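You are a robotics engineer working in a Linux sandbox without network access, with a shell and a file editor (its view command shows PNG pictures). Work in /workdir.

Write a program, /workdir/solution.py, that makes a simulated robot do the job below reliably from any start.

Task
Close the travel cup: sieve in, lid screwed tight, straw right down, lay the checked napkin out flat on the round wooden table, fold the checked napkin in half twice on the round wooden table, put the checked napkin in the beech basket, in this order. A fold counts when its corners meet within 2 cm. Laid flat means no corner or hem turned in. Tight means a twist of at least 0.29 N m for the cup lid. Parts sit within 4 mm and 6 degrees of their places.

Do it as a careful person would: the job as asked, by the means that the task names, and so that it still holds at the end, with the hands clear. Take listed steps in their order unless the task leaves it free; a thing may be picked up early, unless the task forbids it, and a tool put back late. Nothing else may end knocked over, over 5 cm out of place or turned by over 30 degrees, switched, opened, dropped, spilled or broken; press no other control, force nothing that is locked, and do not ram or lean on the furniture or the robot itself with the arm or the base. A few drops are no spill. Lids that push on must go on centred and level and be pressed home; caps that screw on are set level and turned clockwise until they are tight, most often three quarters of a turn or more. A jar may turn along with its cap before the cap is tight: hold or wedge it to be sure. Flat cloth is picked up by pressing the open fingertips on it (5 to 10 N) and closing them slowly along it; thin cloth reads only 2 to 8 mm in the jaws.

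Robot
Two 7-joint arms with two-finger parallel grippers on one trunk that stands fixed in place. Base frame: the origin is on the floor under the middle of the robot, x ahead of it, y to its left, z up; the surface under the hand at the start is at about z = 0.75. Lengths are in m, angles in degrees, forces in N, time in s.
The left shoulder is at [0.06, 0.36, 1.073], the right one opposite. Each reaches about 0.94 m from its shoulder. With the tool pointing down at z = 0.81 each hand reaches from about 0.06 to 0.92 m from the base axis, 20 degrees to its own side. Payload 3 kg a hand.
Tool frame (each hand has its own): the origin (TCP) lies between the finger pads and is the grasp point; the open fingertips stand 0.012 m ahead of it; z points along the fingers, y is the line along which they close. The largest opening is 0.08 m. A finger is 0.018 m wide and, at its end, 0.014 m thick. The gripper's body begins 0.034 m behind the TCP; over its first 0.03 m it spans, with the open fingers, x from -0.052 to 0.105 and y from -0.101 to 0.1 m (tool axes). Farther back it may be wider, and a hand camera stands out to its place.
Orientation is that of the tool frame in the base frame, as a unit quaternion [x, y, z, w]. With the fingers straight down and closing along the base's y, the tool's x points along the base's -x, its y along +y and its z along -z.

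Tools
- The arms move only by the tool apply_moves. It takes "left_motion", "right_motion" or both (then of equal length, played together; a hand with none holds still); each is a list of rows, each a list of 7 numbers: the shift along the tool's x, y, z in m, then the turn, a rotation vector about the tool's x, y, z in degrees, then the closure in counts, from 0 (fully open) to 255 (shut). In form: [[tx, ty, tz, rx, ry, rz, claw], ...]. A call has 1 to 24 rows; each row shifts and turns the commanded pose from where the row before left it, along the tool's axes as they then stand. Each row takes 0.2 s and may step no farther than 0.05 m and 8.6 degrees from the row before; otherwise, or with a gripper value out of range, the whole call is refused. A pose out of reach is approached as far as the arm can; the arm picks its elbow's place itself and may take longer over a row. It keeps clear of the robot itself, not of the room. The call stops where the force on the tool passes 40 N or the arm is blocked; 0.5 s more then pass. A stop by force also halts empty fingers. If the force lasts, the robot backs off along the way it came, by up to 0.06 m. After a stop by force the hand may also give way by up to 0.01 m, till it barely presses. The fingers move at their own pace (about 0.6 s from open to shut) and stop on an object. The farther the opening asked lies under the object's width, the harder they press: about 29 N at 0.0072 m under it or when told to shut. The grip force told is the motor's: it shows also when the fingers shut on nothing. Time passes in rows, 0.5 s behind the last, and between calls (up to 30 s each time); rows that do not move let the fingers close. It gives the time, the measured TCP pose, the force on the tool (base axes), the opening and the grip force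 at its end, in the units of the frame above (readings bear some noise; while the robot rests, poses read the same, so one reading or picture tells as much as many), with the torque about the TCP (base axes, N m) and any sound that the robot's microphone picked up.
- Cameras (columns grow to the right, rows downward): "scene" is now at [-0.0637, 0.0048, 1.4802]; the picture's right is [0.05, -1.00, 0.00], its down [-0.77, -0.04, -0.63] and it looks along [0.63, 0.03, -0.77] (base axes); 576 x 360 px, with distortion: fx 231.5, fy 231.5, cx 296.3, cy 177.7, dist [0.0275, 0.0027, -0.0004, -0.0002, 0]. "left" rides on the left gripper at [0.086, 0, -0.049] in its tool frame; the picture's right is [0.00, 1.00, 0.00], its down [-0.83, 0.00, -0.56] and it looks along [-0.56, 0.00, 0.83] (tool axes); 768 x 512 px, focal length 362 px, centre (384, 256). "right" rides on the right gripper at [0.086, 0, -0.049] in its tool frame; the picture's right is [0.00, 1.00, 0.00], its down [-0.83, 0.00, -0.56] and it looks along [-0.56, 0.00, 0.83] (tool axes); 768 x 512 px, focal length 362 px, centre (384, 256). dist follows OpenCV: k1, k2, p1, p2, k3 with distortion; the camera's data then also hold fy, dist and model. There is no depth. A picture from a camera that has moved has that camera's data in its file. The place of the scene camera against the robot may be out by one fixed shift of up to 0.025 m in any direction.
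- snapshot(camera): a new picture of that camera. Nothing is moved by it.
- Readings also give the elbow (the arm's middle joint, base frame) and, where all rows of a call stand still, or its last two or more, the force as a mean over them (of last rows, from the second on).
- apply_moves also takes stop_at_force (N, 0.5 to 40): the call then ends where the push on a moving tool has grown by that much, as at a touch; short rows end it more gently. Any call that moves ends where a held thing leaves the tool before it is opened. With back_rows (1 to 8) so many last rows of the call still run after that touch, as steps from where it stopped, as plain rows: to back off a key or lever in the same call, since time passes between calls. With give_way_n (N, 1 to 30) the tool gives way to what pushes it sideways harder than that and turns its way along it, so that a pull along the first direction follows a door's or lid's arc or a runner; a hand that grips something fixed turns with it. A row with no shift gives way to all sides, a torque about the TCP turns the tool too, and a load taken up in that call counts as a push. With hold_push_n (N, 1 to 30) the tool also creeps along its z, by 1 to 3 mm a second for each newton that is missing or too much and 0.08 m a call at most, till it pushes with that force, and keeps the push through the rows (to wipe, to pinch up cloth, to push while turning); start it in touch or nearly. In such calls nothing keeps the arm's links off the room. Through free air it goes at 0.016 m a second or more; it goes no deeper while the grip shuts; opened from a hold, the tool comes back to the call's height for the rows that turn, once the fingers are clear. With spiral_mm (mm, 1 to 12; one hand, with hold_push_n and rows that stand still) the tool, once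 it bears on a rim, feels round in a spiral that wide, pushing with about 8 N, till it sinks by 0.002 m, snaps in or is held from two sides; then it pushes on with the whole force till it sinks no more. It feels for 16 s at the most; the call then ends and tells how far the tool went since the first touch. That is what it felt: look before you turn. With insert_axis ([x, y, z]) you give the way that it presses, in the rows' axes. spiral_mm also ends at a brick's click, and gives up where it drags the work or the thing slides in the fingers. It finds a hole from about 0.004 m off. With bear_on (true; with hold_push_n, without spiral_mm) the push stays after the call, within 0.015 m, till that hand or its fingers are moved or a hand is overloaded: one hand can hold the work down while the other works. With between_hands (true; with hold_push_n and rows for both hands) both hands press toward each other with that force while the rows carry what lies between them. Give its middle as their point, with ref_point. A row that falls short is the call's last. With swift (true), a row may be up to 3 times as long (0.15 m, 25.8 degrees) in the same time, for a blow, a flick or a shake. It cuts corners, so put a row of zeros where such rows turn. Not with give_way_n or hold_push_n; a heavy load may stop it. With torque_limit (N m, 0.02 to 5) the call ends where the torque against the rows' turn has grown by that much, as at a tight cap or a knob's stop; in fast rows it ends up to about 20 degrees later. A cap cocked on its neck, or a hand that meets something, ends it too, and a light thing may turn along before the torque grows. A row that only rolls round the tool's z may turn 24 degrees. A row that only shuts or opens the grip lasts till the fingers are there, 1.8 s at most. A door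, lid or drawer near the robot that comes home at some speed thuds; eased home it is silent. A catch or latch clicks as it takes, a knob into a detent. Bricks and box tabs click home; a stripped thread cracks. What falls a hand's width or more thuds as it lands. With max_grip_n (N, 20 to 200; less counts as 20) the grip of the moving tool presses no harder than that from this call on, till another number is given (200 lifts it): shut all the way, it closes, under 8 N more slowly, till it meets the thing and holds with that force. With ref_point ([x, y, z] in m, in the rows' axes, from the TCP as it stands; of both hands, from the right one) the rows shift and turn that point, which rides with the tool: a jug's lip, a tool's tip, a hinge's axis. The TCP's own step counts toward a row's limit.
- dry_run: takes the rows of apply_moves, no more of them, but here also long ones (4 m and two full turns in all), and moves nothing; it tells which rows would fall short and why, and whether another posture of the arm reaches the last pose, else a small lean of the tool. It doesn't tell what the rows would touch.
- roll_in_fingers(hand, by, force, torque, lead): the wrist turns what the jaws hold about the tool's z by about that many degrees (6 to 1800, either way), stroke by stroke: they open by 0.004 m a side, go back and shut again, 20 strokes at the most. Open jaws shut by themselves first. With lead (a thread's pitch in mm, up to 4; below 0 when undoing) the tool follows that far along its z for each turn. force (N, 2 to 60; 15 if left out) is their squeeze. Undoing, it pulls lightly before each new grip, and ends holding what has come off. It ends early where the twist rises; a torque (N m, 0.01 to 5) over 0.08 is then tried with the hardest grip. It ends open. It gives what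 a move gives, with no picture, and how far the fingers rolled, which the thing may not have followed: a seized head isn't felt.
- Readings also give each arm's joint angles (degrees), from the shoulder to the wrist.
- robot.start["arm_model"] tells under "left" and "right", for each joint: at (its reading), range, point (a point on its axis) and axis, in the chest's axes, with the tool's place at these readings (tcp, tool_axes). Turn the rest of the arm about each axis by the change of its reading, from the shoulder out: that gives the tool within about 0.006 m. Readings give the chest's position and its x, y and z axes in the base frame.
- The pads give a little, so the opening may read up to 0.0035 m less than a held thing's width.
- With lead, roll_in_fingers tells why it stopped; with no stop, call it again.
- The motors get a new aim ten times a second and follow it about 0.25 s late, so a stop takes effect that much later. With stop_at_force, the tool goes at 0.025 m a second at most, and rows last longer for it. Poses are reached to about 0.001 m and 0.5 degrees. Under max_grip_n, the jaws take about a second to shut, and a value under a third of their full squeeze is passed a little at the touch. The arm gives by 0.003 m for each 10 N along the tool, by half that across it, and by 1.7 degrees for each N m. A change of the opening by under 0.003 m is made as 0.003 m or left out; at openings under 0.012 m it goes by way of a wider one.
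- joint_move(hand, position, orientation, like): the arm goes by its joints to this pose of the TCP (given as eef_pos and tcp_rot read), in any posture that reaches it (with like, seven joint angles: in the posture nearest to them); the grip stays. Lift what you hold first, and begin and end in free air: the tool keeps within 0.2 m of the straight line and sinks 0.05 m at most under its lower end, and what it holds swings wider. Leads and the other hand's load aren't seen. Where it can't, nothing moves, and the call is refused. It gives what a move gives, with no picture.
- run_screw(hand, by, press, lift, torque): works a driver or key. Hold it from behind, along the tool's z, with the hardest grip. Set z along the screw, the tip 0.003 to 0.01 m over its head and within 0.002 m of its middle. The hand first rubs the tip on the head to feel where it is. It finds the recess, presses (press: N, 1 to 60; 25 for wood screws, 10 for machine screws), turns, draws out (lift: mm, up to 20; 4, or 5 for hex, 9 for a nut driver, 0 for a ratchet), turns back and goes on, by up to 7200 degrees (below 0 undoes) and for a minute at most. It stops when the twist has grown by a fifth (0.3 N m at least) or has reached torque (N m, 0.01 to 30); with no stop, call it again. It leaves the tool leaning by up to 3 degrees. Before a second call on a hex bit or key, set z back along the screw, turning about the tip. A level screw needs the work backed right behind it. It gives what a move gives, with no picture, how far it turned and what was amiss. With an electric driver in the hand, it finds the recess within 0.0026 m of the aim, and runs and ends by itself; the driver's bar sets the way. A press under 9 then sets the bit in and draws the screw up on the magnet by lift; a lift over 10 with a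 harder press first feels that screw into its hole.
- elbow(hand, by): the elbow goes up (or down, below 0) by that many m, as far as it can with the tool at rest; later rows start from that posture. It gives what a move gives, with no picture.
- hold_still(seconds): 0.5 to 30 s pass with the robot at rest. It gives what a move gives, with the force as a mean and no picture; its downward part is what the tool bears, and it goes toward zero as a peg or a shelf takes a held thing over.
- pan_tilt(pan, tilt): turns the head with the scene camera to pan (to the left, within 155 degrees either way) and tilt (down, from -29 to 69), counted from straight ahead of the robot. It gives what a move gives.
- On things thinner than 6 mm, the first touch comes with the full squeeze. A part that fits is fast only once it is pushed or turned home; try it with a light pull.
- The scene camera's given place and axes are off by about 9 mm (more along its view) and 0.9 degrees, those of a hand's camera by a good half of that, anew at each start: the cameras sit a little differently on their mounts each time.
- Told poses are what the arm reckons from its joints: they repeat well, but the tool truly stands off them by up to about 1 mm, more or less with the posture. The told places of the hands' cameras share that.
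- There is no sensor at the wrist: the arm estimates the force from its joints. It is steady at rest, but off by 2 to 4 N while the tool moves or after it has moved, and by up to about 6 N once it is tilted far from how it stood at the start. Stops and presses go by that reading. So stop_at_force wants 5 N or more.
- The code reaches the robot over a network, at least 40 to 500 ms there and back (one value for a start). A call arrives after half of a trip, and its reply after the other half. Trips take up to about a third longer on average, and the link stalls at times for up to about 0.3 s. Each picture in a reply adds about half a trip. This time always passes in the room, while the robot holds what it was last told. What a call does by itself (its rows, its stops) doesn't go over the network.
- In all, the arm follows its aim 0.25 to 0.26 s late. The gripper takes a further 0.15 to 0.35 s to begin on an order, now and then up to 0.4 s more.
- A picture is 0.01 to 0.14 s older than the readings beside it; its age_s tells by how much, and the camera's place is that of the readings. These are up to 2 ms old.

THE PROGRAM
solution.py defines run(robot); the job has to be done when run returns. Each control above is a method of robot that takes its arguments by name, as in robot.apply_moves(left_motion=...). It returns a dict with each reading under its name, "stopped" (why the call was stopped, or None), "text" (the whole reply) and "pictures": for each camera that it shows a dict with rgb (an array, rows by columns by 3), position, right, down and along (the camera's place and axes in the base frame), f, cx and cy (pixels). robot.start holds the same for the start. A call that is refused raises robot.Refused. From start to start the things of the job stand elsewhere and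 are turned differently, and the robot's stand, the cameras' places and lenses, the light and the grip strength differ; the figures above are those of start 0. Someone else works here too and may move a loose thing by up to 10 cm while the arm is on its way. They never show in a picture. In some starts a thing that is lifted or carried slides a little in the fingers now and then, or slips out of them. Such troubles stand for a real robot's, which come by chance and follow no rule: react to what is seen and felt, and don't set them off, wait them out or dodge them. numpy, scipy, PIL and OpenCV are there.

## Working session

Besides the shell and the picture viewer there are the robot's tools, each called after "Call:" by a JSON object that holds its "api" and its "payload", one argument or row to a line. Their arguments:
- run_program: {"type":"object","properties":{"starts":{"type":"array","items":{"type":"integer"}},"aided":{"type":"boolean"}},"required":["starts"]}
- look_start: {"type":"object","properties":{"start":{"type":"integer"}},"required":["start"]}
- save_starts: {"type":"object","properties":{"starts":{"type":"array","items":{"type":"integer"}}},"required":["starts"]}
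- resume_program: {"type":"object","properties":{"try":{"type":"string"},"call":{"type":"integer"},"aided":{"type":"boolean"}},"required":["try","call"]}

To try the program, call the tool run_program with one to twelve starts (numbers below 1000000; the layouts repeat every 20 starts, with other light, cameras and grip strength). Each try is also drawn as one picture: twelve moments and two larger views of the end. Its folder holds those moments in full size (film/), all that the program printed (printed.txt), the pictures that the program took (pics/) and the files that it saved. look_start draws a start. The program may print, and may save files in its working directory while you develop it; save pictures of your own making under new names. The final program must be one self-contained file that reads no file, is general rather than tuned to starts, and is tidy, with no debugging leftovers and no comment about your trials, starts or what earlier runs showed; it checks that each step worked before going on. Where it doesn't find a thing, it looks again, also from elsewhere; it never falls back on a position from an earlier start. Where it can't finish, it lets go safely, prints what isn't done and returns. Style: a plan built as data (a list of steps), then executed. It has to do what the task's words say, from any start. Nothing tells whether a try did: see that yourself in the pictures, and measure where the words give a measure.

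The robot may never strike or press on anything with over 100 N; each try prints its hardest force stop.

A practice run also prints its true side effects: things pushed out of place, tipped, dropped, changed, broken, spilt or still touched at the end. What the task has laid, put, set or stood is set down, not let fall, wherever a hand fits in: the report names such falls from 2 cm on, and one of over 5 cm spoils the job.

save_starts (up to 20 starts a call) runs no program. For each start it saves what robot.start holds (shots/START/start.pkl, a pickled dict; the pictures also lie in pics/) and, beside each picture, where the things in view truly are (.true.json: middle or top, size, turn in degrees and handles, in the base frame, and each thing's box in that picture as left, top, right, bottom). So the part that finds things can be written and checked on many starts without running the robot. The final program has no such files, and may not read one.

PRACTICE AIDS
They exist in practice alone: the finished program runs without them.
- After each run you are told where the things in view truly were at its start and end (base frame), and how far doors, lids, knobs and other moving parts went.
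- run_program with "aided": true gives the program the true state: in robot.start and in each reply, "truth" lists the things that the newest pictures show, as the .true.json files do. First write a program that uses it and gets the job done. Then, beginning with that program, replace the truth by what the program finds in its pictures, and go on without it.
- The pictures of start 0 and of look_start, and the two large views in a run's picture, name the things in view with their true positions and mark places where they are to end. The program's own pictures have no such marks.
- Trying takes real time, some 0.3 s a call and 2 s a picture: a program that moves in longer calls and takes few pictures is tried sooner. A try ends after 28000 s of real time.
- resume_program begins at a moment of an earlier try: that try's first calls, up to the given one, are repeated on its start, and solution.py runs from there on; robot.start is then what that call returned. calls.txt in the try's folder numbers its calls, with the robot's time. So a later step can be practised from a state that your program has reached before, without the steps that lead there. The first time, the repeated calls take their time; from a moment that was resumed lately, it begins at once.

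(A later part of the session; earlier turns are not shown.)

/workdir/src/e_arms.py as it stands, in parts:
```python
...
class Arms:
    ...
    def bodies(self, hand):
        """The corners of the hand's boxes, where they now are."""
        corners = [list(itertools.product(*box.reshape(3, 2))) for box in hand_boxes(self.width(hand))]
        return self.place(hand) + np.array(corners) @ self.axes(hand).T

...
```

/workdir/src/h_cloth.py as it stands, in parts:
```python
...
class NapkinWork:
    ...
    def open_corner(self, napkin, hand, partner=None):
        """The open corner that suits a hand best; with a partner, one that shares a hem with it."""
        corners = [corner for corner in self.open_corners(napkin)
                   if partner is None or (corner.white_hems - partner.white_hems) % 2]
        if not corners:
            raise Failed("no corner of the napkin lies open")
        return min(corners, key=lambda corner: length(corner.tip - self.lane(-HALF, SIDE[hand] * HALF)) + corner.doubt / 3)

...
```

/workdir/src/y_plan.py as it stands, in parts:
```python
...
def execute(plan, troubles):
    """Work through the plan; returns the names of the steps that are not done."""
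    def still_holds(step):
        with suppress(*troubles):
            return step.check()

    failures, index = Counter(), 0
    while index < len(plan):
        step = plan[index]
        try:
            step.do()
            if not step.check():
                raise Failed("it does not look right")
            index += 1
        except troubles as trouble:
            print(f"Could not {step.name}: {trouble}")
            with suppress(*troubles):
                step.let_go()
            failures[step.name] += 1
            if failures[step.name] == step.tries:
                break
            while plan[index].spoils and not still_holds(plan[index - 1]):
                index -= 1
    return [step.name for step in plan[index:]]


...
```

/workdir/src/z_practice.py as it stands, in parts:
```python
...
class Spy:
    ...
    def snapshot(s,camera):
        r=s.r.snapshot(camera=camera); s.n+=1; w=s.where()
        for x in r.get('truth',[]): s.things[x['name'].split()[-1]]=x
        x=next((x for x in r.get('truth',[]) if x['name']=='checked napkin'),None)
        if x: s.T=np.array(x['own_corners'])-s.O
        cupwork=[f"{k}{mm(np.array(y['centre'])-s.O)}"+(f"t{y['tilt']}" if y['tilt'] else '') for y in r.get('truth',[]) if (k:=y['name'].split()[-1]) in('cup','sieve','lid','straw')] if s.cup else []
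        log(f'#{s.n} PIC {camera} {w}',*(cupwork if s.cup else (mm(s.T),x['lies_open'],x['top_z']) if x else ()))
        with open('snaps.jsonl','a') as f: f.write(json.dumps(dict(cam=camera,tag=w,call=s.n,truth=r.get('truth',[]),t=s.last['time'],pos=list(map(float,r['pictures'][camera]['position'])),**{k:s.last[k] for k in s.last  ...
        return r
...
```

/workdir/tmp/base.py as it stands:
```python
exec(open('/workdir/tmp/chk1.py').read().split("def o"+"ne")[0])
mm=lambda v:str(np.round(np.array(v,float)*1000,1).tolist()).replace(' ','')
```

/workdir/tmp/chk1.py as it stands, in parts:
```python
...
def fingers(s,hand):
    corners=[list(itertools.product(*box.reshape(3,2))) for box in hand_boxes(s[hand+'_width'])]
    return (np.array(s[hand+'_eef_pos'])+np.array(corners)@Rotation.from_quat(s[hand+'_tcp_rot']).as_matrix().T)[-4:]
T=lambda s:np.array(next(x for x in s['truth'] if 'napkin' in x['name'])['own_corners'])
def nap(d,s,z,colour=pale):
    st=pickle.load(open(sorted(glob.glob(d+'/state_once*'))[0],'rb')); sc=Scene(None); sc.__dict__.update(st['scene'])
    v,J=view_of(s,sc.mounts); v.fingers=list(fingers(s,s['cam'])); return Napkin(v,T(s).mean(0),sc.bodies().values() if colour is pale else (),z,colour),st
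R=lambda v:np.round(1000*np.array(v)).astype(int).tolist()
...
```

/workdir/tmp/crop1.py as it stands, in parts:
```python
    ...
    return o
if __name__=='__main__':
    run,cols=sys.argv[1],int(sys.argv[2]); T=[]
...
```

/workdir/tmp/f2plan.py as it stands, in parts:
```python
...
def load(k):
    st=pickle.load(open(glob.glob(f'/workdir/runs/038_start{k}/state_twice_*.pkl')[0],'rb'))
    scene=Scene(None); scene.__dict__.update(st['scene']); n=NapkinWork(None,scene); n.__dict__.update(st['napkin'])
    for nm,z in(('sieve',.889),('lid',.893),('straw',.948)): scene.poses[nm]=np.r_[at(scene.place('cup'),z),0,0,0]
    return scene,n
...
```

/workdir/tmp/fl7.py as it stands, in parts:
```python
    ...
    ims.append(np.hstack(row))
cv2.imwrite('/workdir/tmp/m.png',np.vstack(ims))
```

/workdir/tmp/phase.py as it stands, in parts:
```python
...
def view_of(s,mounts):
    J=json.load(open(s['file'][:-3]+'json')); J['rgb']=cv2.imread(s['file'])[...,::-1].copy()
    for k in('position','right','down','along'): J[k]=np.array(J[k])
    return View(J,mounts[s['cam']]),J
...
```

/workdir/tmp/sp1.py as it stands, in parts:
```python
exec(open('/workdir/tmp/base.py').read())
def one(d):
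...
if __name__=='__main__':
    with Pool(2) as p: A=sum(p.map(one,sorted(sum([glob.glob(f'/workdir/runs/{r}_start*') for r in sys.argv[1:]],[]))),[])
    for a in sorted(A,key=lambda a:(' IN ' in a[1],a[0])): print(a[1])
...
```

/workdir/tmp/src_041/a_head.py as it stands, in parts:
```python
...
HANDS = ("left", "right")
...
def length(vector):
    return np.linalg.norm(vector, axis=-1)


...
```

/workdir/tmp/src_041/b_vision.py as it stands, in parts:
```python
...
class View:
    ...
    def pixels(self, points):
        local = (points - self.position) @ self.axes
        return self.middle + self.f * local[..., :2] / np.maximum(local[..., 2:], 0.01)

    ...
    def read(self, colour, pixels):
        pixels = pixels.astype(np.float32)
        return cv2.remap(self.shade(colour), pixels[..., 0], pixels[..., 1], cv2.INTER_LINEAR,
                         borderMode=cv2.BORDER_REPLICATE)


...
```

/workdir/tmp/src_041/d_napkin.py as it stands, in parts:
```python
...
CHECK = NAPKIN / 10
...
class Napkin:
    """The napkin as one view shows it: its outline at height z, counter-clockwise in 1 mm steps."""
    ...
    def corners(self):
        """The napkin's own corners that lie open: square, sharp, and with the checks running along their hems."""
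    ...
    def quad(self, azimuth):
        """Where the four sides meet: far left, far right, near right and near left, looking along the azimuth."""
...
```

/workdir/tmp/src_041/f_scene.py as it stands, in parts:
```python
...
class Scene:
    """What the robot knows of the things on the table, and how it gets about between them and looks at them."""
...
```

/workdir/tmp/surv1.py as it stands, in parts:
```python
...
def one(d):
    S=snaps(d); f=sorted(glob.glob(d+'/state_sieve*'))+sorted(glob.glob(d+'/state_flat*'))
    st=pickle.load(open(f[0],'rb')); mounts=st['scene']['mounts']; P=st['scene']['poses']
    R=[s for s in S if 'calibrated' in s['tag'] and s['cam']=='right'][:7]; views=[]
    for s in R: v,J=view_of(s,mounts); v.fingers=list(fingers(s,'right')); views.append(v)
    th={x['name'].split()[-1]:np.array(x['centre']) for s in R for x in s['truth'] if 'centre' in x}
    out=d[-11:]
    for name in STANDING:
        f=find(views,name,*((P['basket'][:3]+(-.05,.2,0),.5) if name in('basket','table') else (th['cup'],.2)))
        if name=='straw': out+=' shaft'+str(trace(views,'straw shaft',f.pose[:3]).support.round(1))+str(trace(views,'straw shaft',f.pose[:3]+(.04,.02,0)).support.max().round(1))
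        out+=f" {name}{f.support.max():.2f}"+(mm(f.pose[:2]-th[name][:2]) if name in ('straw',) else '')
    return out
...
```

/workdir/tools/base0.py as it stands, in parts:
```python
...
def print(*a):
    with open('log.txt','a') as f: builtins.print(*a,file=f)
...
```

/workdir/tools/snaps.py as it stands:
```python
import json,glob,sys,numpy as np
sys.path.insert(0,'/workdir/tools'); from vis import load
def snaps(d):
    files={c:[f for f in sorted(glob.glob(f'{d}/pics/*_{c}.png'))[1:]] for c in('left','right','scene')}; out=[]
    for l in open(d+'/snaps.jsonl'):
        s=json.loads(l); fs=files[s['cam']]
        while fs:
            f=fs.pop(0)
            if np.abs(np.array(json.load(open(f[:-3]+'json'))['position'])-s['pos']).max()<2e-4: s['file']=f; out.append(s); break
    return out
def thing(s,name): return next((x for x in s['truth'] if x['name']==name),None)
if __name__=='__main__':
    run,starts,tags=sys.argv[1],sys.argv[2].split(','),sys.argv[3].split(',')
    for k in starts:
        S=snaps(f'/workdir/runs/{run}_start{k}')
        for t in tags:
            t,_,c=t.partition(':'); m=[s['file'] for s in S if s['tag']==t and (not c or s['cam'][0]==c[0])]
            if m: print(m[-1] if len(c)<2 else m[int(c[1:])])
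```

Call:
{"api": "run_program", "payload": {
  "starts": [0,1,2,3,4,5,6,7,9,10,12,15],
  "aided": true
}}

```text
start 0: the program ran to its end; ended at 710 s after 326 calls; force stops 4, the hardest at 42 N; side effects: none; picture: runs/042_start0/film.png
truly, at the start (base frame, m): travel cup middle [0.611, -0.141, 0.814], turned -90.0 degrees; pip sieve middle [0.708, -0.143, 0.773], turned -90.0 degrees; drinking straw middle [0.711, -0.056, 0.849], turned -90.0 degrees; cup lid middle [0.611, -0.054, 0.774], turned -90.0 degrees; checked napkin middle [0.548, -0.379, 0.767], its own corners [[0.65, -0.32, 0.752], [0.642, -0.41, 0.751], [0.563, -0.534, 0.751], [0.457, -0.339, 0.752]], 32% lying open; round wooden table top [0.833, -0.381, 0.75], turned -90.0 degrees; beech basket inside top [0.651, -0.656, 0.755], turned -90.0 degrees; cup tray middle [0.656, -0.101, 0.772], turned -90.0 degrees
truly, at the end (base frame, m): travel cup middle [0.627, -0.132, 0.814], turned -89.0 degrees; pip sieve middle [0.708, -0.143, 0.773], turned -90.0 degrees; cup lid middle [0.611, -0.054, 0.774], turned -90.0 degrees; checked napkin middle [0.583, -0.323, 0.761], its own corners [[0.659, -0.48, 0.751], [0.693, -0.235, 0.751], [0.58, -0.209, 0.751], [0.595, -0.243, 0.752]], 33% lying open; round wooden table top [0.833, -0.381, 0.75], turned -90.0 degrees; beech basket inside top [0.651, -0.656, 0.755], turned -90.0 degrees; cup tray middle [0.656, -0.101, 0.772], turned -90.0 degrees; beech basket middle [0.651, -0.656, 0.77], turned -90.0 degrees

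start 1: the program ran to its end; ended at 800 s after 410 calls; force stops 11, the hardest at 40 N; side effects: none; picture: runs/042_start1/film.png
truly, at the start (base frame, m): travel cup middle [0.661, -0.041, 0.814], turned -90.0 degrees; pip sieve middle [0.758, -0.043, 0.773], turned -90.0 degrees; drinking straw middle [0.761, 0.044, 0.849], turned -90.0 degrees; cup lid middle [0.661, 0.046, 0.774], turned -90.0 degrees; checked napkin middle [0.598, -0.279, 0.767], its own corners [[0.7, -0.22, 0.752], [0.692, -0.31, 0.751], [0.613, -0.434, 0.751], [0.507, -0.239, 0.752]], 32% lying open; round wooden table top [0.883, -0.281, 0.75], turned -90.0 degrees; beech basket inside top [0.701, -0.556, 0.755], turned -90.0 degrees; cup tray middle [0.706, -0.001, 0.772], turned -90.0 degrees
truly, at the end (base frame, m): travel cup middle [0.661, -0.041, 0.814], turned -90.0 degrees; pip sieve middle [0.758, -0.043, 0.773], turned -90.0 degrees; drinking straw middle [0.761, 0.044, 0.849], turned -90.0 degrees; cup lid middle [0.661, 0.046, 0.774], turned -90.0 degrees; checked napkin middle [0.609, -0.27, 0.751], its own corners [[0.739, -0.099, 0.751], [0.72, -0.428, 0.751], [0.447, -0.44, 0.751], [0.443, -0.107, 0.751]], 94% lying open; round wooden table top [0.883, -0.281, 0.75], turned -90.0 degrees; beech basket inside top [0.701, -0.556, 0.755], turned -90.0 degrees; cup tray middle [0.706, -0.001, 0.772], turned -90.0 degrees; beech basket middle [0.701, -0.556, 0.77], turned -90.0 degrees

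start 2: the program ran to its end; ended at 668 s after 300 calls; force stops 6, the hardest at 53 N; side effects: none; picture: runs/042_start2/film.png
truly, at the start (base frame, m): travel cup middle [0.611, -0.141, 0.814], turned -90.0 degrees; pip sieve middle [0.708, -0.143, 0.773], turned -90.0 degrees; drinking straw middle [0.711, -0.056, 0.849], turned -90.0 degrees; cup lid middle [0.611, -0.054, 0.774], turned -90.0 degrees; checked napkin middle [0.548, -0.379, 0.767], its own corners [[0.65, -0.32, 0.752], [0.642, -0.41, 0.751], [0.563, -0.534, 0.751], [0.457, -0.339, 0.752]], 32% lying open; round wooden table top [0.833, -0.381, 0.75], turned -90.0 degrees; beech basket inside top [0.651, -0.656, 0.755], turned -90.0 degrees; cup tray middle [0.656, -0.101, 0.772], turned -90.0 degrees
truly, at the end (base frame, m): travel cup middle [0.611, -0.141, 0.814], turned -90.0 degrees; pip sieve middle [0.708, -0.143, 0.773], turned -90.0 degrees; drinking straw middle [0.711, -0.056, 0.849], turned -90.0 degrees; cup lid middle [0.611, -0.054, 0.774], turned -90.0 degrees; checked napkin middle [0.453, -0.182, 0.76], its own corners [[0.402, -0.171, 0.667], [0.496, -0.243, 0.768], [0.596, -0.166, 0.762], [0.511, -0.284, 0.76]], 26% lying open; round wooden table top [0.833, -0.381, 0.75], turned -90.0 degrees; cup tray middle [0.656, -0.101, 0.772], turned -90.0 degrees

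start 3: the program ran to its end; ended at 613 s after 247 calls; force stops 1, the hardest at 50 N; side effects: none; picture: runs/042_start3/film.png
truly, at the start (base frame, m): travel cup middle [0.611, -0.141, 0.814], turned -90.0 degrees; pip sieve middle [0.708, -0.143, 0.773], turned -90.0 degrees; drinking straw middle [0.711, -0.056, 0.849], turned -90.0 degrees; cup lid middle [0.611, -0.054, 0.774], turned -90.0 degrees; checked napkin middle [0.548, -0.379, 0.767], its own corners [[0.65, -0.32, 0.752], [0.642, -0.41, 0.751], [0.563, -0.534, 0.751], [0.457, -0.339, 0.752]], 32% lying open; round wooden table top [0.833, -0.381, 0.75], turned -90.0 degrees; beech basket inside top [0.651, -0.656, 0.755], turned -90.0 degrees; cup tray middle [0.656, -0.101, 0.772], turned -90.0 degrees
truly, at the end (base frame, m): pip sieve middle [0.708, -0.143, 0.773], turned -90.0 degrees; drinking straw middle [0.711, -0.056, 0.849], turned -90.0 degrees; cup lid middle [0.614, -0.044, 0.774], turned -93.0 degrees; checked napkin middle [0.439, -0.233, 0.745], its own corners [[0.631, -0.231, 0.757], [0.439, -0.258, 0.751], [0.341, -0.221, 0.623], [0.52, -0.215, 0.75]], 30% lying open; round wooden table top [0.833, -0.381, 0.75], turned -90.0 degrees; beech basket inside top [0.651, -0.663, 0.755], turned -90.0 degrees; cup tray middle [0.656, -0.101, 0.772], turned -90.0 degrees

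start 4: the program ran to its end; ended at 855 s after 338 calls; force stops 1, the hardest at 40 N; side effects: none; picture: runs/042_start4/film.png
truly, at the start (base frame, m): travel cup middle [0.611, -0.091, 0.814], turned -90.0 degrees; pip sieve middle [0.708, -0.093, 0.773], turned -90.0 degrees; drinking straw middle [0.711, -0.006, 0.849], turned -90.0 degrees; cup lid middle [0.611, -0.004, 0.774], turned -90.0 degrees; checked napkin middle [0.548, -0.329, 0.767], its own corners [[0.65, -0.27, 0.752], [0.642, -0.36, 0.751], [0.563, -0.484, 0.751], [0.457, -0.289, 0.752]], 32% lying open; round wooden table top [0.833, -0.331, 0.75], turned -90.0 degrees; beech basket inside top [0.651, -0.606, 0.755], turned -90.0 degrees
truly, at the end (base frame, m): travel cup middle [0.613, -0.059, 0.814], turned -120.0 degrees; pip sieve middle [0.708, -0.093, 0.773], turned -90.0 degrees; drinking straw middle [0.711, -0.006, 0.849], turned -90.0 degrees; cup lid middle [0.611, -0.003, 0.774], turned -90.0 degrees; checked napkin middle [0.425, -0.166, 0.756], its own corners [[0.436, -0.032, 0.751], [0.486, -0.227, 0.751], [0.537, -0.331, 0.752], [0.414, -0.061, 0.757]], 32% lying open; round wooden table top [0.833, -0.331, 0.75], turned -90.0 degrees; beech basket inside top [0.651, -0.606, 0.755], turned -90.0 degrees; cup tray middle [0.656, -0.051, 0.772], turned -90.0 degrees

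start 5: the program ran to its end; ended at 603 s after 274 calls; force stops 1, the hardest at 40 N; side effects: none; picture: runs/042_start5/film.png
truly, at the start (base frame, m): travel cup middle [0.661, -0.191, 0.814], turned -90.0 degrees; pip sieve middle [0.758, -0.193, 0.773], turned -90.0 degrees; drinking straw middle [0.761, -0.106, 0.849], turned -90.0 degrees; cup lid middle [0.661, -0.104, 0.774], turned -90.0 degrees; checked napkin middle [0.598, -0.429, 0.767], its own corners [[0.7, -0.37, 0.752], [0.692, -0.46, 0.751], [0.613, -0.584, 0.751], [0.507, -0.389, 0.752]], 32% lying open; round wooden table top [0.883, -0.431, 0.75], turned -90.0 degrees; beech basket inside top [0.701, -0.706, 0.755], turned -90.0 degrees
truly, at the end (base frame, m): travel cup middle [0.661, -0.191, 0.814], turned -90.0 degrees; pip sieve middle [0.758, -0.193, 0.773], turned -90.0 degrees; drinking straw middle [0.761, -0.106, 0.849], turned -90.0 degrees; checked napkin middle [0.498, -0.269, 0.76], its own corners [[0.43, -0.214, 0.754], [0.482, -0.287, 0.75], [0.622, -0.409, 0.751], [0.484, -0.306, 0.751]], 29% lying open; round wooden table top [0.883, -0.431, 0.75], turned -90.0 degrees; beech basket inside top [0.701, -0.706, 0.755], turned -90.0 degrees; cup tray middle [0.706, -0.151, 0.772], turned -90.0 degrees; beech basket middle [0.701, -0.706, 0.77], turned -90.0 degrees

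start 6: the program ran to its end; ended at 627 s after 296 calls; force stops 11, the hardest at 55 N; side effects: none; picture: runs/042_start6/film.png
truly, at the start (base frame, m): travel cup middle [0.611, -0.141, 0.814], turned -90.0 degrees; pip sieve middle [0.708, -0.143, 0.773], turned -90.0 degrees; drinking straw middle [0.711, -0.056, 0.849], turned -90.0 degrees; cup lid middle [0.611, -0.054, 0.774], turned -90.0 degrees; checked napkin middle [0.548, -0.379, 0.767], its own corners [[0.65, -0.32, 0.752], [0.642, -0.41, 0.751], [0.563, -0.534, 0.751], [0.457, -0.339, 0.752]], 32% lying open; round wooden table top [0.833, -0.381, 0.75], turned -90.0 degrees; beech basket inside top [0.651, -0.656, 0.755], turned -90.0 degrees; cup tray middle [0.656, -0.101, 0.772], turned -90.0 degrees
truly, at the end (base frame, m): travel cup middle [0.598, -0.045, 0.814], turned -112.0 degrees; pip sieve middle [0.694, -0.095, 0.773], turned -108.0 degrees; drinking straw middle [0.725, -0.013, 0.849], turned -108.0 degrees; cup lid middle [0.63, 0.02, 0.774], turned -108.0 degrees; checked napkin middle [0.469, -0.203, 0.746], its own corners [[0.381, -0.137, 0.627], [0.577, -0.107, 0.751], [0.535, -0.422, 0.768], [0.576, -0.134, 0.76]], 40% lying open; round wooden table top [0.833, -0.381, 0.75], turned -90.0 degrees; beech basket inside top [0.651, -0.656, 0.755], turned -90.0 degrees; cup tray middle [0.659, -0.039, 0.772], turned -108.0 degrees

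start 7: the program ran to its end; ended at 537 s after 250 calls; force stops 0; side effects: none; picture: runs/042_start7/film.png
truly, at the start (base frame, m): travel cup middle [0.661, -0.041, 0.814], turned -90.0 degrees; pip sieve middle [0.758, -0.043, 0.773], turned -90.0 degrees; drinking straw middle [0.761, 0.044, 0.849], turned -90.0 degrees; cup lid middle [0.661, 0.046, 0.774], turned -90.0 degrees; checked napkin middle [0.598, -0.279, 0.767], its own corners [[0.7, -0.22, 0.752], [0.692, -0.31, 0.751], [0.613, -0.434, 0.751], [0.507, -0.239, 0.752]], 32% lying open; round wooden table top [0.883, -0.281, 0.75], turned -90.0 degrees; beech basket inside top [0.701, -0.556, 0.755], turned -90.0 degrees; cup tray middle [0.706, -0.001, 0.772], turned -90.0 degrees
truly, at the end (base frame, m): travel cup middle [0.661, -0.041, 0.814], turned -90.0 degrees; pip sieve middle [0.758, -0.043, 0.773], turned -90.0 degrees; drinking straw middle [0.761, 0.044, 0.849], turned -90.0 degrees; cup lid middle [0.661, 0.046, 0.774], turned -90.0 degrees; checked napkin middle [0.513, -0.158, 0.762], its own corners [[0.677, -0.231, 0.751], [0.468, -0.175, 0.751], [0.503, 0.012, 0.755], [0.54, -0.186, 0.751]], 30% lying open; cup tray middle [0.706, -0.001, 0.772], turned -90.0 degrees; beech basket middle [0.701, -0.556, 0.77], turned -90.0 degrees

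start 9: the program ran to its end; ended at 852 s after 338 calls; force stops 0; side effects: none; picture: runs/042_start9/film.png
truly, at the start (base frame, m): travel cup middle [0.661, -0.091, 0.814], turned -90.0 degrees; pip sieve middle [0.758, -0.093, 0.773], turned -90.0 degrees; drinking straw middle [0.761, -0.006, 0.849], turned -90.0 degrees; cup lid middle [0.661, -0.004, 0.774], turned -90.0 degrees; checked napkin middle [0.598, -0.329, 0.767], its own corners [[0.7, -0.27, 0.752], [0.692, -0.36, 0.751], [0.613, -0.484, 0.751], [0.507, -0.289, 0.752]], 32% lying open; round wooden table top [0.883, -0.331, 0.75], turned -90.0 degrees; beech basket inside top [0.701, -0.606, 0.755], turned -90.0 degrees
truly, at the end (base frame, m): travel cup middle [0.661, -0.091, 0.814], turned -90.0 degrees; pip sieve middle [0.758, -0.093, 0.773], turned -90.0 degrees; drinking straw middle [0.761, -0.006, 0.849], turned -90.0 degrees; cup lid middle [0.661, -0.004, 0.774], turned -90.0 degrees; checked napkin middle [0.545, -0.234, 0.76], its own corners [[0.409, -0.098, 0.743], [0.584, -0.225, 0.758], [0.597, -0.441, 0.755], [0.537, -0.289, 0.752]], 40% lying open; round wooden table top [0.883, -0.331, 0.75], turned -90.0 degrees; beech basket inside top [0.701, -0.606, 0.755], turned -90.0 degrees; cup tray middle [0.706, -0.051, 0.772], turned -90.0 degrees

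start 10: the program ran to its end; ended at 605 s after 280 calls; force stops 5, the hardest at 48 N; side effects: none; picture: runs/042_start10/film.png
truly, at the start (base frame, m): travel cup middle [0.511, -0.041, 0.814], turned -90.0 degrees; pip sieve middle [0.608, -0.043, 0.773], turned -90.0 degrees; drinking straw middle [0.611, 0.044, 0.849], turned -90.0 degrees; cup lid middle [0.511, 0.046, 0.774], turned -90.0 degrees; checked napkin middle [0.448, -0.279, 0.767], its own corners [[0.55, -0.22, 0.752], [0.542, -0.31, 0.751], [0.463, -0.434, 0.751], [0.357, -0.239, 0.752]], 32% lying open; round wooden table top [0.733, -0.281, 0.75], turned -90.0 degrees; beech basket inside top [0.551, -0.556, 0.755], turned -90.0 degrees; cup tray middle [0.556, -0.001, 0.772], turned -90.0 degrees
truly, at the end (base frame, m): travel cup middle [0.511, -0.041, 0.814], turned -90.0 degrees; pip sieve middle [0.608, -0.043, 0.773], turned -90.0 degrees; drinking straw middle [0.611, 0.044, 0.849], turned -90.0 degrees; cup lid middle [0.511, 0.046, 0.774], turned -90.0 degrees; checked napkin middle [0.353, -0.155, 0.757], its own corners [[0.397, -0.269, 0.766], [0.288, -0.029, 0.694], [0.407, -0.044, 0.751], [0.418, -0.291, 0.753]], 42% lying open; round wooden table top [0.733, -0.281, 0.75], turned -90.0 degrees; beech basket inside top [0.551, -0.556, 0.755], turned -90.0 degrees; cup tray middle [0.556, -0.001, 0.772], turned -90.0 degrees

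start 12: the program ran to its end; ended at 639 s after 279 calls; force stops 0; side effects: none; picture: runs/042_start12/film.png
truly, at the start (base frame, m): travel cup middle [0.661, -0.091, 0.814], turned -90.0 degrees; pip sieve middle [0.758, -0.093, 0.773], turned -90.0 degrees; drinking straw middle [0.761, -0.006, 0.849], turned -90.0 degrees; cup lid middle [0.661, -0.004, 0.774], turned -90.0 degrees; checked napkin middle [0.598, -0.329, 0.767], its own corners [[0.7, -0.27, 0.752], [0.692, -0.36, 0.751], [0.613, -0.484, 0.751], [0.507, -0.289, 0.752]], 32% lying open; round wooden table top [0.883, -0.331, 0.75], turned -90.0 degrees; beech basket inside top [0.701, -0.606, 0.755], turned -90.0 degrees; cup tray middle [0.706, -0.051, 0.772], turned -90.0 degrees
truly, at the end (base frame, m): travel cup middle [0.661, -0.091, 0.814], turned -90.0 degrees; pip sieve middle [0.758, -0.093, 0.773], turned -90.0 degrees; drinking straw middle [0.761, -0.006, 0.849], turned -90.0 degrees; cup lid middle [0.661, -0.004, 0.774], turned -90.0 degrees; checked napkin middle [0.509, -0.242, 0.755], its own corners [[0.468, -0.451, 0.751], [0.612, -0.233, 0.751], [0.452, -0.039, 0.72], [0.665, -0.236, 0.751]], 50% lying open; round wooden table top [0.883, -0.331, 0.75], turned -90.0 degrees; beech basket inside top [0.701, -0.606, 0.755], turned -90.0 degrees; cup tray middle [0.706, -0.051, 0.772], turned -90.0 degrees

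start 15: the program ran to its end; ended at 756 s after 327 calls; force stops 0; side effects: none; picture: runs/042_start15/film.png
truly, at the start (base frame, m): travel cup middle [0.711, -0.141, 0.814], turned -90.0 degrees; pip sieve middle [0.808, -0.143, 0.773], turned -90.0 degrees; drinking straw middle [0.811, -0.056, 0.849], turned -90.0 degrees; cup lid middle [0.711, -0.054, 0.774], turned -90.0 degrees; checked napkin middle [0.648, -0.379, 0.767], its own corners [[0.75, -0.32, 0.752], [0.742, -0.41, 0.751], [0.663, -0.534, 0.751], [0.557, -0.339, 0.752]], 32% lying open; round wooden table top [0.933, -0.381, 0.75], turned -90.0 degrees; beech basket inside top [0.751, -0.656, 0.755], turned -90.0 degrees; cup tray middle [0.756, -0.101, 0.772], turned -90.0 degrees; blue striped towel middle [0.505, 0.299, 0.619], its own corners [[0.395, 0.35, 0.601], [0.428, 0.234, 0.601], [0.59, 0.3, 0.638], [0.619, 0.356, 0.603]], 25% lying open
truly, at the end (base frame, m): travel cup middle [0.711, -0.141, 0.814], turned -90.0 degrees; drinking straw middle [0.811, -0.056, 0.849], turned -90.0 degrees; cup lid middle [0.711, -0.054, 0.774], turned -90.0 degrees; checked napkin middle [0.61, -0.249, 0.758], its own corners [[0.594, -0.068, 0.751], [0.633, -0.381, 0.751], [0.768, -0.349, 0.765], [0.61, -0.26, 0.756]], 35% lying open; beech basket inside top [0.751, -0.656, 0.755], turned -90.0 degrees; cup tray middle [0.756, -0.101, 0.772], turned -90.0 degrees
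```

```bash
cd /workdir; for d in runs/042_start*; do echo "== ${d##*start}: $(grep -h '^SAY' $d/log.txt | sed 's/^SAY //; s/Could not lay the napkin out flat/nf/; s/Could not/CN/; s/it does not look right/look/; s/no corner of the napkin lies open/nocorner/; s/ \[[-0-9]*,[-0-9]*\]$//' | tail -n +2 | tr '\n' '|' | cut -c1-640)"; done
```

```text
== 0: FLAT 0.97|F1 [[-7,-6],[-7,-3]]|FORCED|F2 9 [5,-6,0],[4,-8,1],[0,-4,2] 0.76|CN fold the napkin twice: look|F1 [[-5,6],[-4,4]]|FLAT 0.27|SHAKE|nf: the fingers get no hold on the cloth|SHAKE|nf: the fingers get no hold on the cloth|SHAKE|nf: the fingers get no hold on the cloth|SHAKE|nf: nocorner|SHAKE|nf: nocorner|SHAKE|FLAT 0.33|nf: look|nf: a move was stopped: stopped in row 10 (right hand): the force on the tool passed its limit at 40 N (the readings are from after the stop)|nf: a move was stopped: stopped in row 10 (right hand): the force on the tool passed its limit at 40 N (the readings are from after the stop)|nf: a move was st
== 1: FLAT 0.96|nf: look|FLAT 0.97|nf: look|FLAT 0.95|nf: look|FLAT 0.93|nf: look|FLAT 0.93|nf: look|FLAT 0.93|nf: look|FLAT 0.93|nf: look|FLAT 0.93|nf: look|FLAT 0.93|nf: look|FLAT 0.94|nf: look|undone 4 t 800|
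== 10: FLAT 0.97|F1 [[-7,-6],[-1,-6]]|FORCED|F2 11 [5,-4,0],[7,1,1],[8,6,2] 0.765|CN fold the napkin twice: look|F1 [[-5,4],[1,5]]|FLAT 0.26|SHAKE|nf: the napkin has no straight sides|SHAKE|nf: nocorner|SHAKE|nf: nocorner|nf: a move was stopped: stopped in row 5 (left hand): the force on the tool passed its limit at 48 N (the readings are from after the stop) (hand on the other arm)|nf: a move was stopped: stopped in row 4 (left hand): the force on the tool passed its limit at 42 N (the readings are from after the stop) (hand on the other arm)|nf: the right hand fell short of its place|nf: the right hand fell short of its place|nf: the rig
== 12: FLAT 0.97|nf: look|FLAT 0.98|FORCED|F1 [[-7,-6],[-4,-7]]|CN fold the napkin once: look|FLAT 0.51|SHAKE|nf: the fingers get no hold on the cloth|SHAKE|nf: the fingers get no hold on the cloth|SHAKE|nf: the fingers get no hold on the cloth|SHAKE|nf: the fingers get no hold on the cloth|SHAKE|nf: nocorner|SHAKE|nf: nocorner|SHAKE|nf: the napkin has no straight sides|SHAKE|nf: the fingers get no hold on the cloth|nf: nocorner|undone 4 t 639|
== 15: FLAT 0.98|F1 [[-4,-7],[-3,-10]]|F2 16 [6,-2,1],[5,-13,3],[-2,-16,2] 0.768|CN fold the napkin twice: look|F1 [[-6,2],[-7,-3]]|FLAT 0.27|SHAKE|nf: nocorner|SHAKE|nf: nocorner|SHAKE|nf: nocorner|SHAKE|nf: the fingers get no hold on the cloth|SHAKE|nf: the fingers get no hold on the cloth|SHAKE|nf: the fingers get no hold on the cloth|SHAKE|nf: the fingers get no hold on the cloth|SHAKE|nf: the fingers get no hold on the cloth|SHAKE|nf: the fingers get no hold on the cloth|SHAKE|nf: the fingers get no hold on the cloth|undone 4 t 755|
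== 2: FLAT 0.97|F1 [[-7,-5],[-3,-6]]|FORCED|F2 13 [4,-4,1],[1,-12,6],[-3,-12,5] 0.767|CN fold the napkin twice: look|F1 [[-4,4],[-4,0]]|FLAT 0.27|SHAKE|nf: the fingers get no hold on the cloth|SHAKE|nf: the fingers get no hold on the cloth|SHAKE|nf: nocorner|SHAKE|nf: the left hand fell short of its place|nf: nocorner|SHAKE|nf: a move was stopped: stopped in row 14 (right hand): the force on the tool passed its limit at 48 N (the readings are from after the stop)|nf: a move was stopped: stopped in row 4 (left hand): the force on the tool passed its limit at 40 N (the readings are from after the stop) (hand on the other arm)|nf: a move was
== 3: FLAT 0.98|F1 [[-15,-17],[-5,-6]]|F2 26 [19,-18,-1],[23,-11,-1],[23,-10,3] 0.767|FORCED|IN 19 [-11,-15,1],[-6,-18,1],[-7,-13,7] 0.78|CN put the napkin in the basket: look|F2 19 [-11,-15,1],[-6,-18,1],[-7,-13,7] 0.78|F1 [[11,15],[-1,5]]|FLAT 0.25|SHAKE|nf: the fingers get no hold on the cloth|SHAKE|nf: a move was stopped: stopped in row 15 (left hand): the force on the tool passed its limit at 50 N (the readings are from after the stop) (hand on the other arm)|nf: the left hand fell short of its place|nf: the left hand fell short of its place|nf: the left hand fell short of its place|nf: the left hand fell short of its place|nf: the l
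== 4: FLAT 0.97|F1 [[-9,-4],[-4,-6]]|F2 12 [3,-7,0],[10,-7,0],[9,-4,1] 0.767|FORCED|IN 12 [-3,-1,0],[0,-6,1],[1,-3,11] 0.77|CN put the napkin in the basket: look|F2 12 [-3,-1,0],[0,-6,1],[1,-3,11] 0.77|F1 [[3,1],[1,3]]|FLAT 0.26|SHAKE|nf: nocorner|SHAKE|nf: nocorner|SHAKE|nf: nocorner|SHAKE|nf: nocorner|SHAKE|nf: nocorner|SHAKE|nf: the fingers get no hold on the cloth|SHAKE|nf: nocorner|nf: nocorner|CRASH Enough()|
== 5: FLAT 0.96|F1 [[-4,-8],[-6,-11]]|FORCED|F2 11 [7,-3,1],[10,0,4],[4,-1,3] 0.766|CN fold the napkin twice: look|F1 [[-7,3],[-6,-1]]|FLAT 0.26|SHAKE|nf: the fingers get no hold on the cloth|SHAKE|nf: nocorner|SHAKE|nf: the right hand fell short of its place|SHAKE|nf: the right hand fell short of its place|nf: the left hand fell short of its place|nf: the left hand fell short of its place|nf: the left hand fell short of its place|nf: the left hand fell short of its place|nf: the left hand fell short of its place|nf: the left hand fell short of its place|undone 4 t 603|
== 6: FLAT 0.97|FORCED|F1 [[-28,-18],[-1,-6]]|CN fold the napkin once: look|FLAT 0.51|SHAKE|nf: the fingers get no hold on the cloth|SHAKE|nf: the fingers get no hold on the cloth|SHAKE|nf: the fingers get no hold on the cloth|SHAKE|nf: the fingers get no hold on the cloth|SHAKE|nf: the fingers get no hold on the cloth|SHAKE|nf: the fingers get no hold on the cloth|SHAKE|nf: the napkin has no straight sides|nf: the napkin has no straight sides|nf: the fingers keep catching on the cloth|nf: nocorner|undone 4 t 627|
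== 7: FLAT 0.98|FORCED|F1 [[-7,-8],[-4,-7]]|CN fold the napkin once: look|FLAT 0.51|SHAKE|nf: the fingers get no hold on the cloth|SHAKE|nf: the fingers get no hold on the cloth|SHAKE|nf: the fingers get no hold on the cloth|SHAKE|nf: nocorner|SHAKE|nf: the fingers get no hold on the cloth|SHAKE|nf: the fingers get no hold on the cloth|SHAKE|nf: the left hand fell short of its place|nf: the left hand fell short of its place|nf: the left hand fell short of its place|nf: the left hand fell short of its place|undone 4 t 537|
== 9: FLAT 0.98|F1 [[-6,-6],[-4,-9]]|F2 13 [5,-5,1],[4,-8,10],[2,-5,9] 0.767|FORCED|IN 16 [-1,-2,1],[-2,3,11],[0,8,14] 0.77|CN put the napkin in the basket: look|F2 16 [-1,-2,1],[-2,3,11],[0,8,14] 0.77|F1 [[1,2],[2,5]]|FLAT 0.26|SHAKE|nf: the fingers get no hold on the cloth|SHAKE|nf: the fingers get no hold on the cloth|SHAKE|nf: the fingers get no hold on the cloth|SHAKE|nf: the fingers get no hold on the cloth|SHAKE|nf: the fingers get no hold on the cloth|SHAKE|nf: the fingers get no hold on the cloth|SHAKE|FLAT 0.93|nf: look|SHAKE|nf: nocorner|CRASH Enough()|
```

```bash
cd /workdir; cat > tmp/sh1.py <<'E'
exec(open('/workdir/tmp/base.py').read())
run,nth=sys.argv[1],int(sys.argv[2]); ims=[]
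for d in sorted(glob.glob(f'/workdir/runs/{run}_start*'),key=lambda d:int(d.split('start')[1])):
    S=snaps(d); I=[i for i,s in enumerate(S) if 'shake_out' in s['tag'] and 'shake_out' not in S[min(i+1,len(S)-1)]['tag']]
    if len(I)<=nth: continue
    s=S[I[nth]+1]; st=pickle.load(open(sorted(glob.glob(d+'/state_once*'))[0],'rb')); v,J=view_of(s,st['scene']['mounts']); im=cv2.imread(s['file'])
    for c,p in zip('ABCD',v.pixels(T(s))): cv2.putText(im,c,(int(p[0])-8,int(p[1])+8),0,.9,(0,0,255),2)
    im=cv2.resize(im[40:460,110:660],None,fx=.7,fy=.7,interpolation=cv2.INTER_AREA); cv2.putText(im,d.split('start')[1]+' #'+str(s['call']),(5,20),0,.6,(255,255,255),2); ims.append(im)
while len(ims)%4: ims.append(ims[0]*0)
cv2.imwrite('/workdir/tmp/m.png',np.vstack([np.hstack(ims[i:i+4]) for i in range(0,len(ims),4)]))
E
python3 tmp/sh1.py 042 0
```

```text
(no output)
```

View /workdir/tmp/m.png

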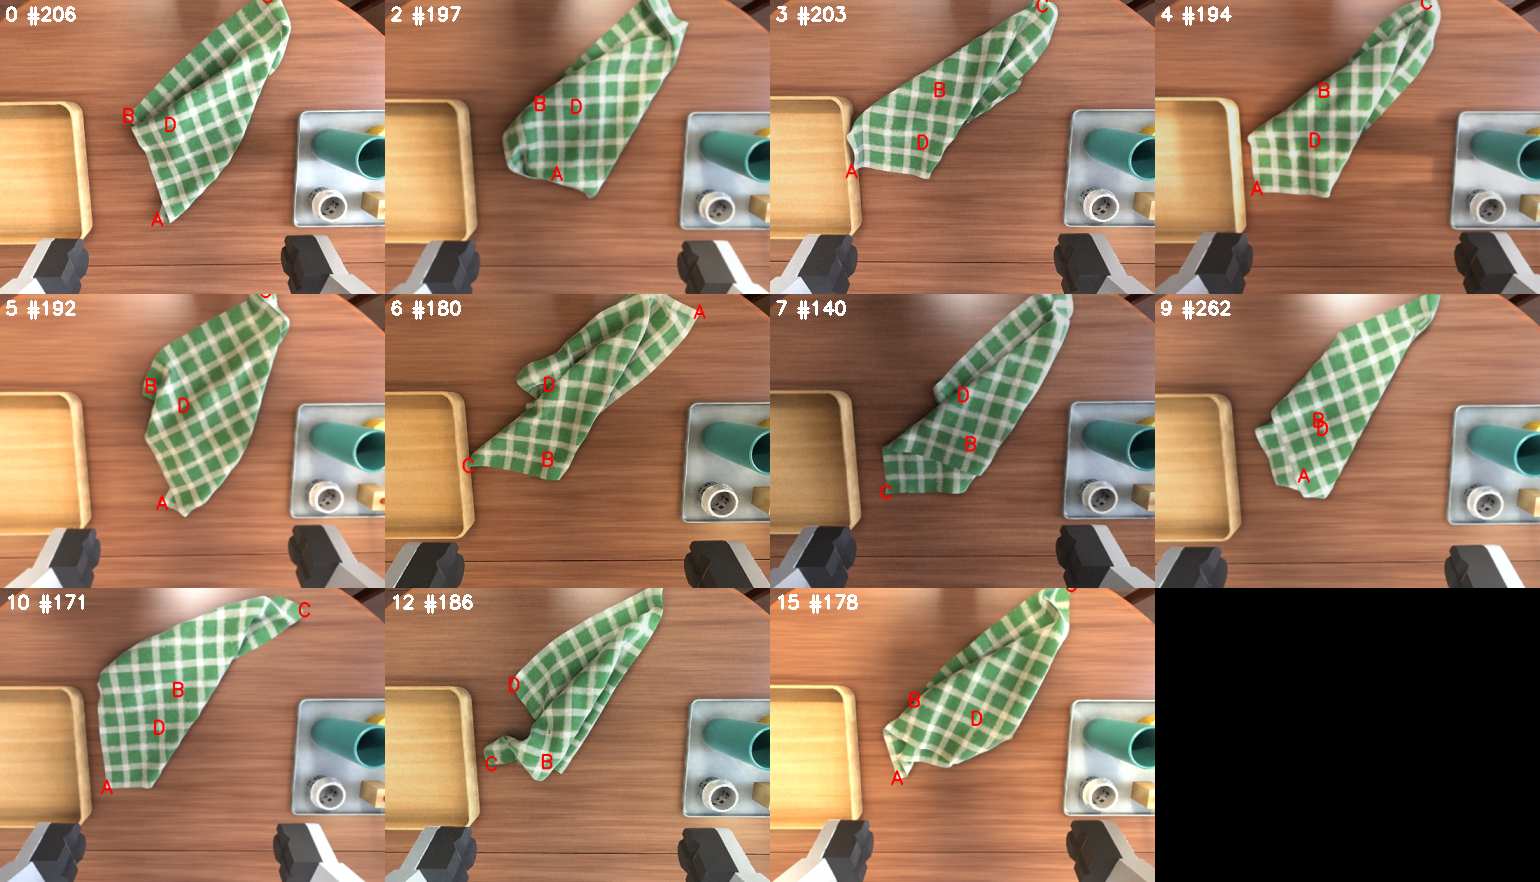

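```bash
cd /workdir; cat > tmp/fz1.py <<'E'
exec(open('/workdir/tmp/base.py').read())
def one(d):
    S=snaps(d); out=[]
    st=pickle.load(open(sorted(glob.glob(d+'/state_flat*'))[0],'rb')); sc=Scene(None); sc.__dict__.update(st['scene'])
    for i,s in enumerate(S):
        if 'is_flat' in s['tag'] and 'is_flat' not in (S[i+1]['tag'] if i+1<len(S) else ''):
            x=next(x for x in s['truth'] if 'napkin' in x['name'])
            if x['lies_open']<.8: continue
            try:
                v,J=view_of(s,sc.mounts); v.fingers=list(fingers(s,'right')); n=Napkin(v,T(s).mean(0),sc.bodies().values()); q=n.quad(0); t=T(s)
                tips=np.array([c.tip for c in n.corners() if c.doubt<.6]).reshape(-1,3); g=[length(tips-c).min(initial=1) for c in q]; sd=length(q-np.roll(q,1,0))
                ok=max(g)<.0135 and n.checks>=98 and sd.min()>.315
                out.append(f"{d[-11:]} #{s['call']} {ok} open{x['lies_open']} top{x['top_z']} gaps{R(g)} checks{n.checks} sides{R(sd)} true{R(length(t-np.roll(t,1,0)))}".replace(', ',','))
            except Exception as e: out.append(d[-11:]+repr(e)[:50])
    return out
if __name__=='__main__':
    with Pool(2) as p: print('\n'.join(sum(p.map(one,sorted(sum([glob.glob(f'/workdir/runs/{r}_start*') for r in sys.argv[1:]],[]))),[])))
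E
python3 tmp/fz1.py 041 042; grep -c "CHECK SAYS NO" runs/04[01]*/log.txt | grep -v ":0"; cat tmp/crop1.py
```

```text
41_start100 #178 True open0.98 top0.757 gaps[1,4,6,1] checks100 sides[336,328,339,332] true[333,331,327,328]
41_start101 #189 True open0.96 top0.758 gaps[0,4,7,5] checks100 sides[340,329,337,333] true[333,330,327,327]
41_start104 #222 True open0.97 top0.759 gaps[2,4,2,4] checks100 sides[335,329,335,333] true[333,332,329,329]
41_start105 #187 True open0.97 top0.758 gaps[1,7,7,9] checks100 sides[337,329,345,333] true[331,330,330,325]
41_start107 #209 True open0.99 top0.757 gaps[1,5,5,10] checks100 sides[345,329,341,334] true[334,330,329,330]
41_start109 #208 True open0.96 top0.76 gaps[2,6,2,7] checks100 sides[338,330,338,331] true[331,331,328,321]
41_start110 #171 True open0.98 top0.759 gaps[1,5,3,9] checks100 sides[342,328,342,334] true[333,329,332,325]
41_start111 #206 True open0.98 top0.76 gaps[1,4,2,8] checks100 sides[340,330,337,331] true[332,329,327,328]
41_start112 #172 True open0.98 top0.757 gaps[1,5,2,9] checks100 sides[342,328,338,335] true[333,329,329,332]
41_start115 #239 True open0.96 top0.759 gaps[2,5,2,5] checks100 sides[335,330,338,333] true[330,331,327,328]
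41_start116 #184 True open0.96 top0.758 gaps[1,6,9,2] checks100 sides[337,328,345,335] true[333,330,327,330]
41_start117 #202 True open0.99 top0.757 gaps[1,5,2,8] checks100 sides[342,327,338,334] true[332,329,329,330]
/042_start0 #71 True open0.97 top0.76 gaps[1,5,9,3] checks100 sides[337,327,340,331] true[333,328,325,322]
/042_start1 #71 False open0.96 top0.766 gaps[7,18,4,6] checks98 sides[347,331,324,332] true[333,321,284,332]
/042_start1 #107 False open0.97 top0.768 gaps[8,15,3,11] checks98 sides[352,335,320,334] true[333,323,279,329]
/042_start1 #142 False open0.95 top0.767 gaps[6,11,3,8] checks97 sides[348,335,313,336] true[332,328,279,329]
/042_start1 #190 False open0.93 top0.766 gaps[8,12,6,7] checks92 sides[331,336,318,333] true[296,330,279,331]
/042_start1 #227 False open0.93 top0.767 gaps[10,12,7,8] checks93 sides[330,337,318,334] true[294,329,278,332]
/042_start1 #262 False open0.93 top0.767 gaps[10,11,8,7] checks93 sides[332,336,317,335] true[296,329,271,332]
/042_start1 #299 False open0.93 top0.767 gaps[10,13,5,8] checks93 sides[332,336,314,335] true[296,329,273,331]
/042_start1 #336 False open0.93 top0.767 gaps[10,12,6,6] checks91 sides[331,336,316,334] true[297,330,274,332]
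/042_start1 #372 False open0.93 top0.767 gaps[11,12,6,8] checks92 sides[331,335,316,333] true[293,328,274,333]
/042_start1 #409 False open0.94 top0.767 gaps[9,12,6,7] checks91 sides[332,337,316,334] true[296,330,273,333]
042_start10 #69 True open0.97 top0.757 gaps[1,5,6,10] checks100 sides[344,329,339,333] true[333,331,327,328]
042_start12 #71 False open0.97 top0.761 gaps[1,5,1,16] checks100 sides[339,328,337,332] true[328,330,328,319]
042_start12 #106 True open0.98 top0.762 gaps[0,4,2,6] checks100 sides[342,330,339,334] true[331,330,332,327]
042_start15 #71 True open0.98 top0.758 gaps[1,6,5,6] checks100 sides[339,328,342,332] true[332,331,330,329]
/042_start2 #71 True open0.97 top0.759 gaps[1,6,7,3] checks100 sides[337,329,344,334] true[333,331,328,327]
/042_start3 #71 True open0.98 top0.763 gaps[0,4,1,11] checks100 sides[332,329,339,331] true[331,330,332,323]
/042_start4 #71 True open0.97 top0.758 gaps[0,5,2,5] checks100 sides[339,330,338,334] true[332,331,329,330]
/042_start5 #71 True open0.96 top0.757 gaps[1,6,8,5] checks100 sides[337,330,346,334] true[331,331,330,330]
/042_start6 #71 True open0.97 top0.763 gaps[1,6,5,10] checks100 sides[333,327,341,334] true[324,330,329,324]
/042_start7 #71 True open0.98 top0.757 gaps[3,6,6,10] checks100 sides[343,328,341,332] true[332,331,329,327]
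/042_start9 #71 True open0.98 top0.759 gaps[0,5,3,10] checks100 sides[343,329,339,333] true[332,331,328,329]
/042_start9 #305 False open0.93 top0.767 gaps[324,6,329,2] checks97 sides[335,326,335,332] true[279,268,299,283]
runs/040_start3/log.txt:2
runs/040_start6/log.txt:1
runs/041_start109/log.txt:1
import sys; sys.path.insert(0,'/workdir/tools')
from snaps import snaps
import cv2,numpy as np,json
def crop(s,half=110,scale=2.6):
    im=cv2.imread(s['file']); J=json.load(open(s['file'][:-3]+'json')); x=next(x for x in s['truth'] if 'napkin' in x['name'])
    P=np.array(x['own_corners']); c=(P.mean(0)+np.array(x['centre']))/2
    def px(p):
        d=p-np.array(J['position']); return np.array([d@J['right'],d@J['down']])/(d@J['along'])*J['f']+[J['cx'],J['cy']]
    m=px(c); M=np.array([[scale,0,scale*(half-m[0])],[0,scale,scale*(half-m[1])]])
    o=cv2.warpAffine(im,M,(int(2*half*scale),)*2,flags=cv2.INTER_CUBIC)
    for n,p in zip('ABCD',P):
        q=M@np.r_[px(p),1]; cv2.circle(o,tuple(int(v) for v in q),3,(0,0,255),-1); cv2.putText(o,n,(int(q[0])+4,int(q[1])+14),0,.5,(255,0,0),2)
    cv2.putText(o,s['file'].split('/')[-3][4:]+' '+str(s['call']),(4,16),0,.55,(0,255,255),2)
    return o
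if __name__=='__main__':
    run,cols=sys.argv[1],int(sys.argv[2]); T=[]
    for a in sys.argv[3:]:
        k,c=a.split(':'); S=snaps(f'/workdir/runs/{run}_start{k}')
        for x in c.split(','):
            if x.isdigit(): T+=[crop(s) for s in S if s['call']==int(x)]
            else:
                t,_,i=x.partition('@'); m=[s for s in S if t in s['tag']]
                T+=[crop(s) for s in (m if not i else [m[int(i)]] if -len(m)<=int(i)<len(m) else [])]
    while len(T)%cols: T.append(np.zeros_like(T[0]))
    cv2.imwrite('/workdir/tmp/m.png',np.vstack([np.hstack(T[i:i+cols]) for i in range(0,len(T),cols)]))
```

```bash
cd /workdir; cat > tmp/top.py <<'E'
"""top.py RUN cols size(m) start:call,... -> rectified top views (far is up) in tmp/m.png"""
exec(open('/workdir/tmp/base.py').read())
run,cols,size=sys.argv[1],int(sys.argv[2]),float(sys.argv[3]); N=int(1560/cols); ims=[]
for a in sys.argv[4:]:
    k,c=a.split(':'); d=f'/workdir/runs/{run}_start{k}' if '_' not in k else f'/workdir/runs/{k}'; S=snaps(d)
    try: M=pickle.load(open(sorted(glob.glob(d+'/state_flat*')+glob.glob(d+'/state_once*'))[0],'rb'))['scene']['mounts']
    except IndexError: M={h:np.zeros(6) for h in HANDS}
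    for x in c.split(','):
        t,_,i=x.partition('@'); m=[s for s in S if (s['call']==int(x) if x.isdigit() else t in s['tag'])]
        for s in (m if not i else m[int(i):][:1]):
            v,J=view_of(s,M); nk=next((y for y in s['truth'] if 'napkin' in y['name']),None)
            if nk is None: continue
            c0=np.array(nk['centre']); g=np.linspace(size/2,-size/2,N); P=np.stack([*np.meshgrid(c0[0]+g,c0[1]+g,indexing='ij'),np.full((N,N),.752)],-1)
            px=v.pixels(P).astype(np.float32); im=cv2.remap(cv2.imread(s['file']),px[...,0],px[...,1],cv2.INTER_CUBIC)
            for nm,p in zip('ABCD',T(s)):
                q=(int((c0[1]+size/2-p[1])/size*N),int((c0[0]+size/2-p[0])/size*N)); cv2.circle(im,q,2,(0,0,255),-1); cv2.putText(im,nm,(q[0]+3,q[1]+14),0,.5,(255,0,0),2)
            cv2.putText(im,f"{k} #{s['call']} {nk['lies_open']}",(4,16),0,.55,(0,255,255),2); ims.append(im)
while len(ims)%cols: ims.append(ims[0]*0)
cv2.imwrite('/workdir/tmp/m.png',np.vstack([np.hstack(ims[i:i+cols]) for i in range(0,len(ims),cols)]))
E
python3 tmp/top.py 042 4 0.42 1:71,107,142,190 12:71 3:71,strip_hems@0 0:71 6:71,strip_hems@0 6:is_folded_once@0 0:strip_hems@0
```

```text
(no output)
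```

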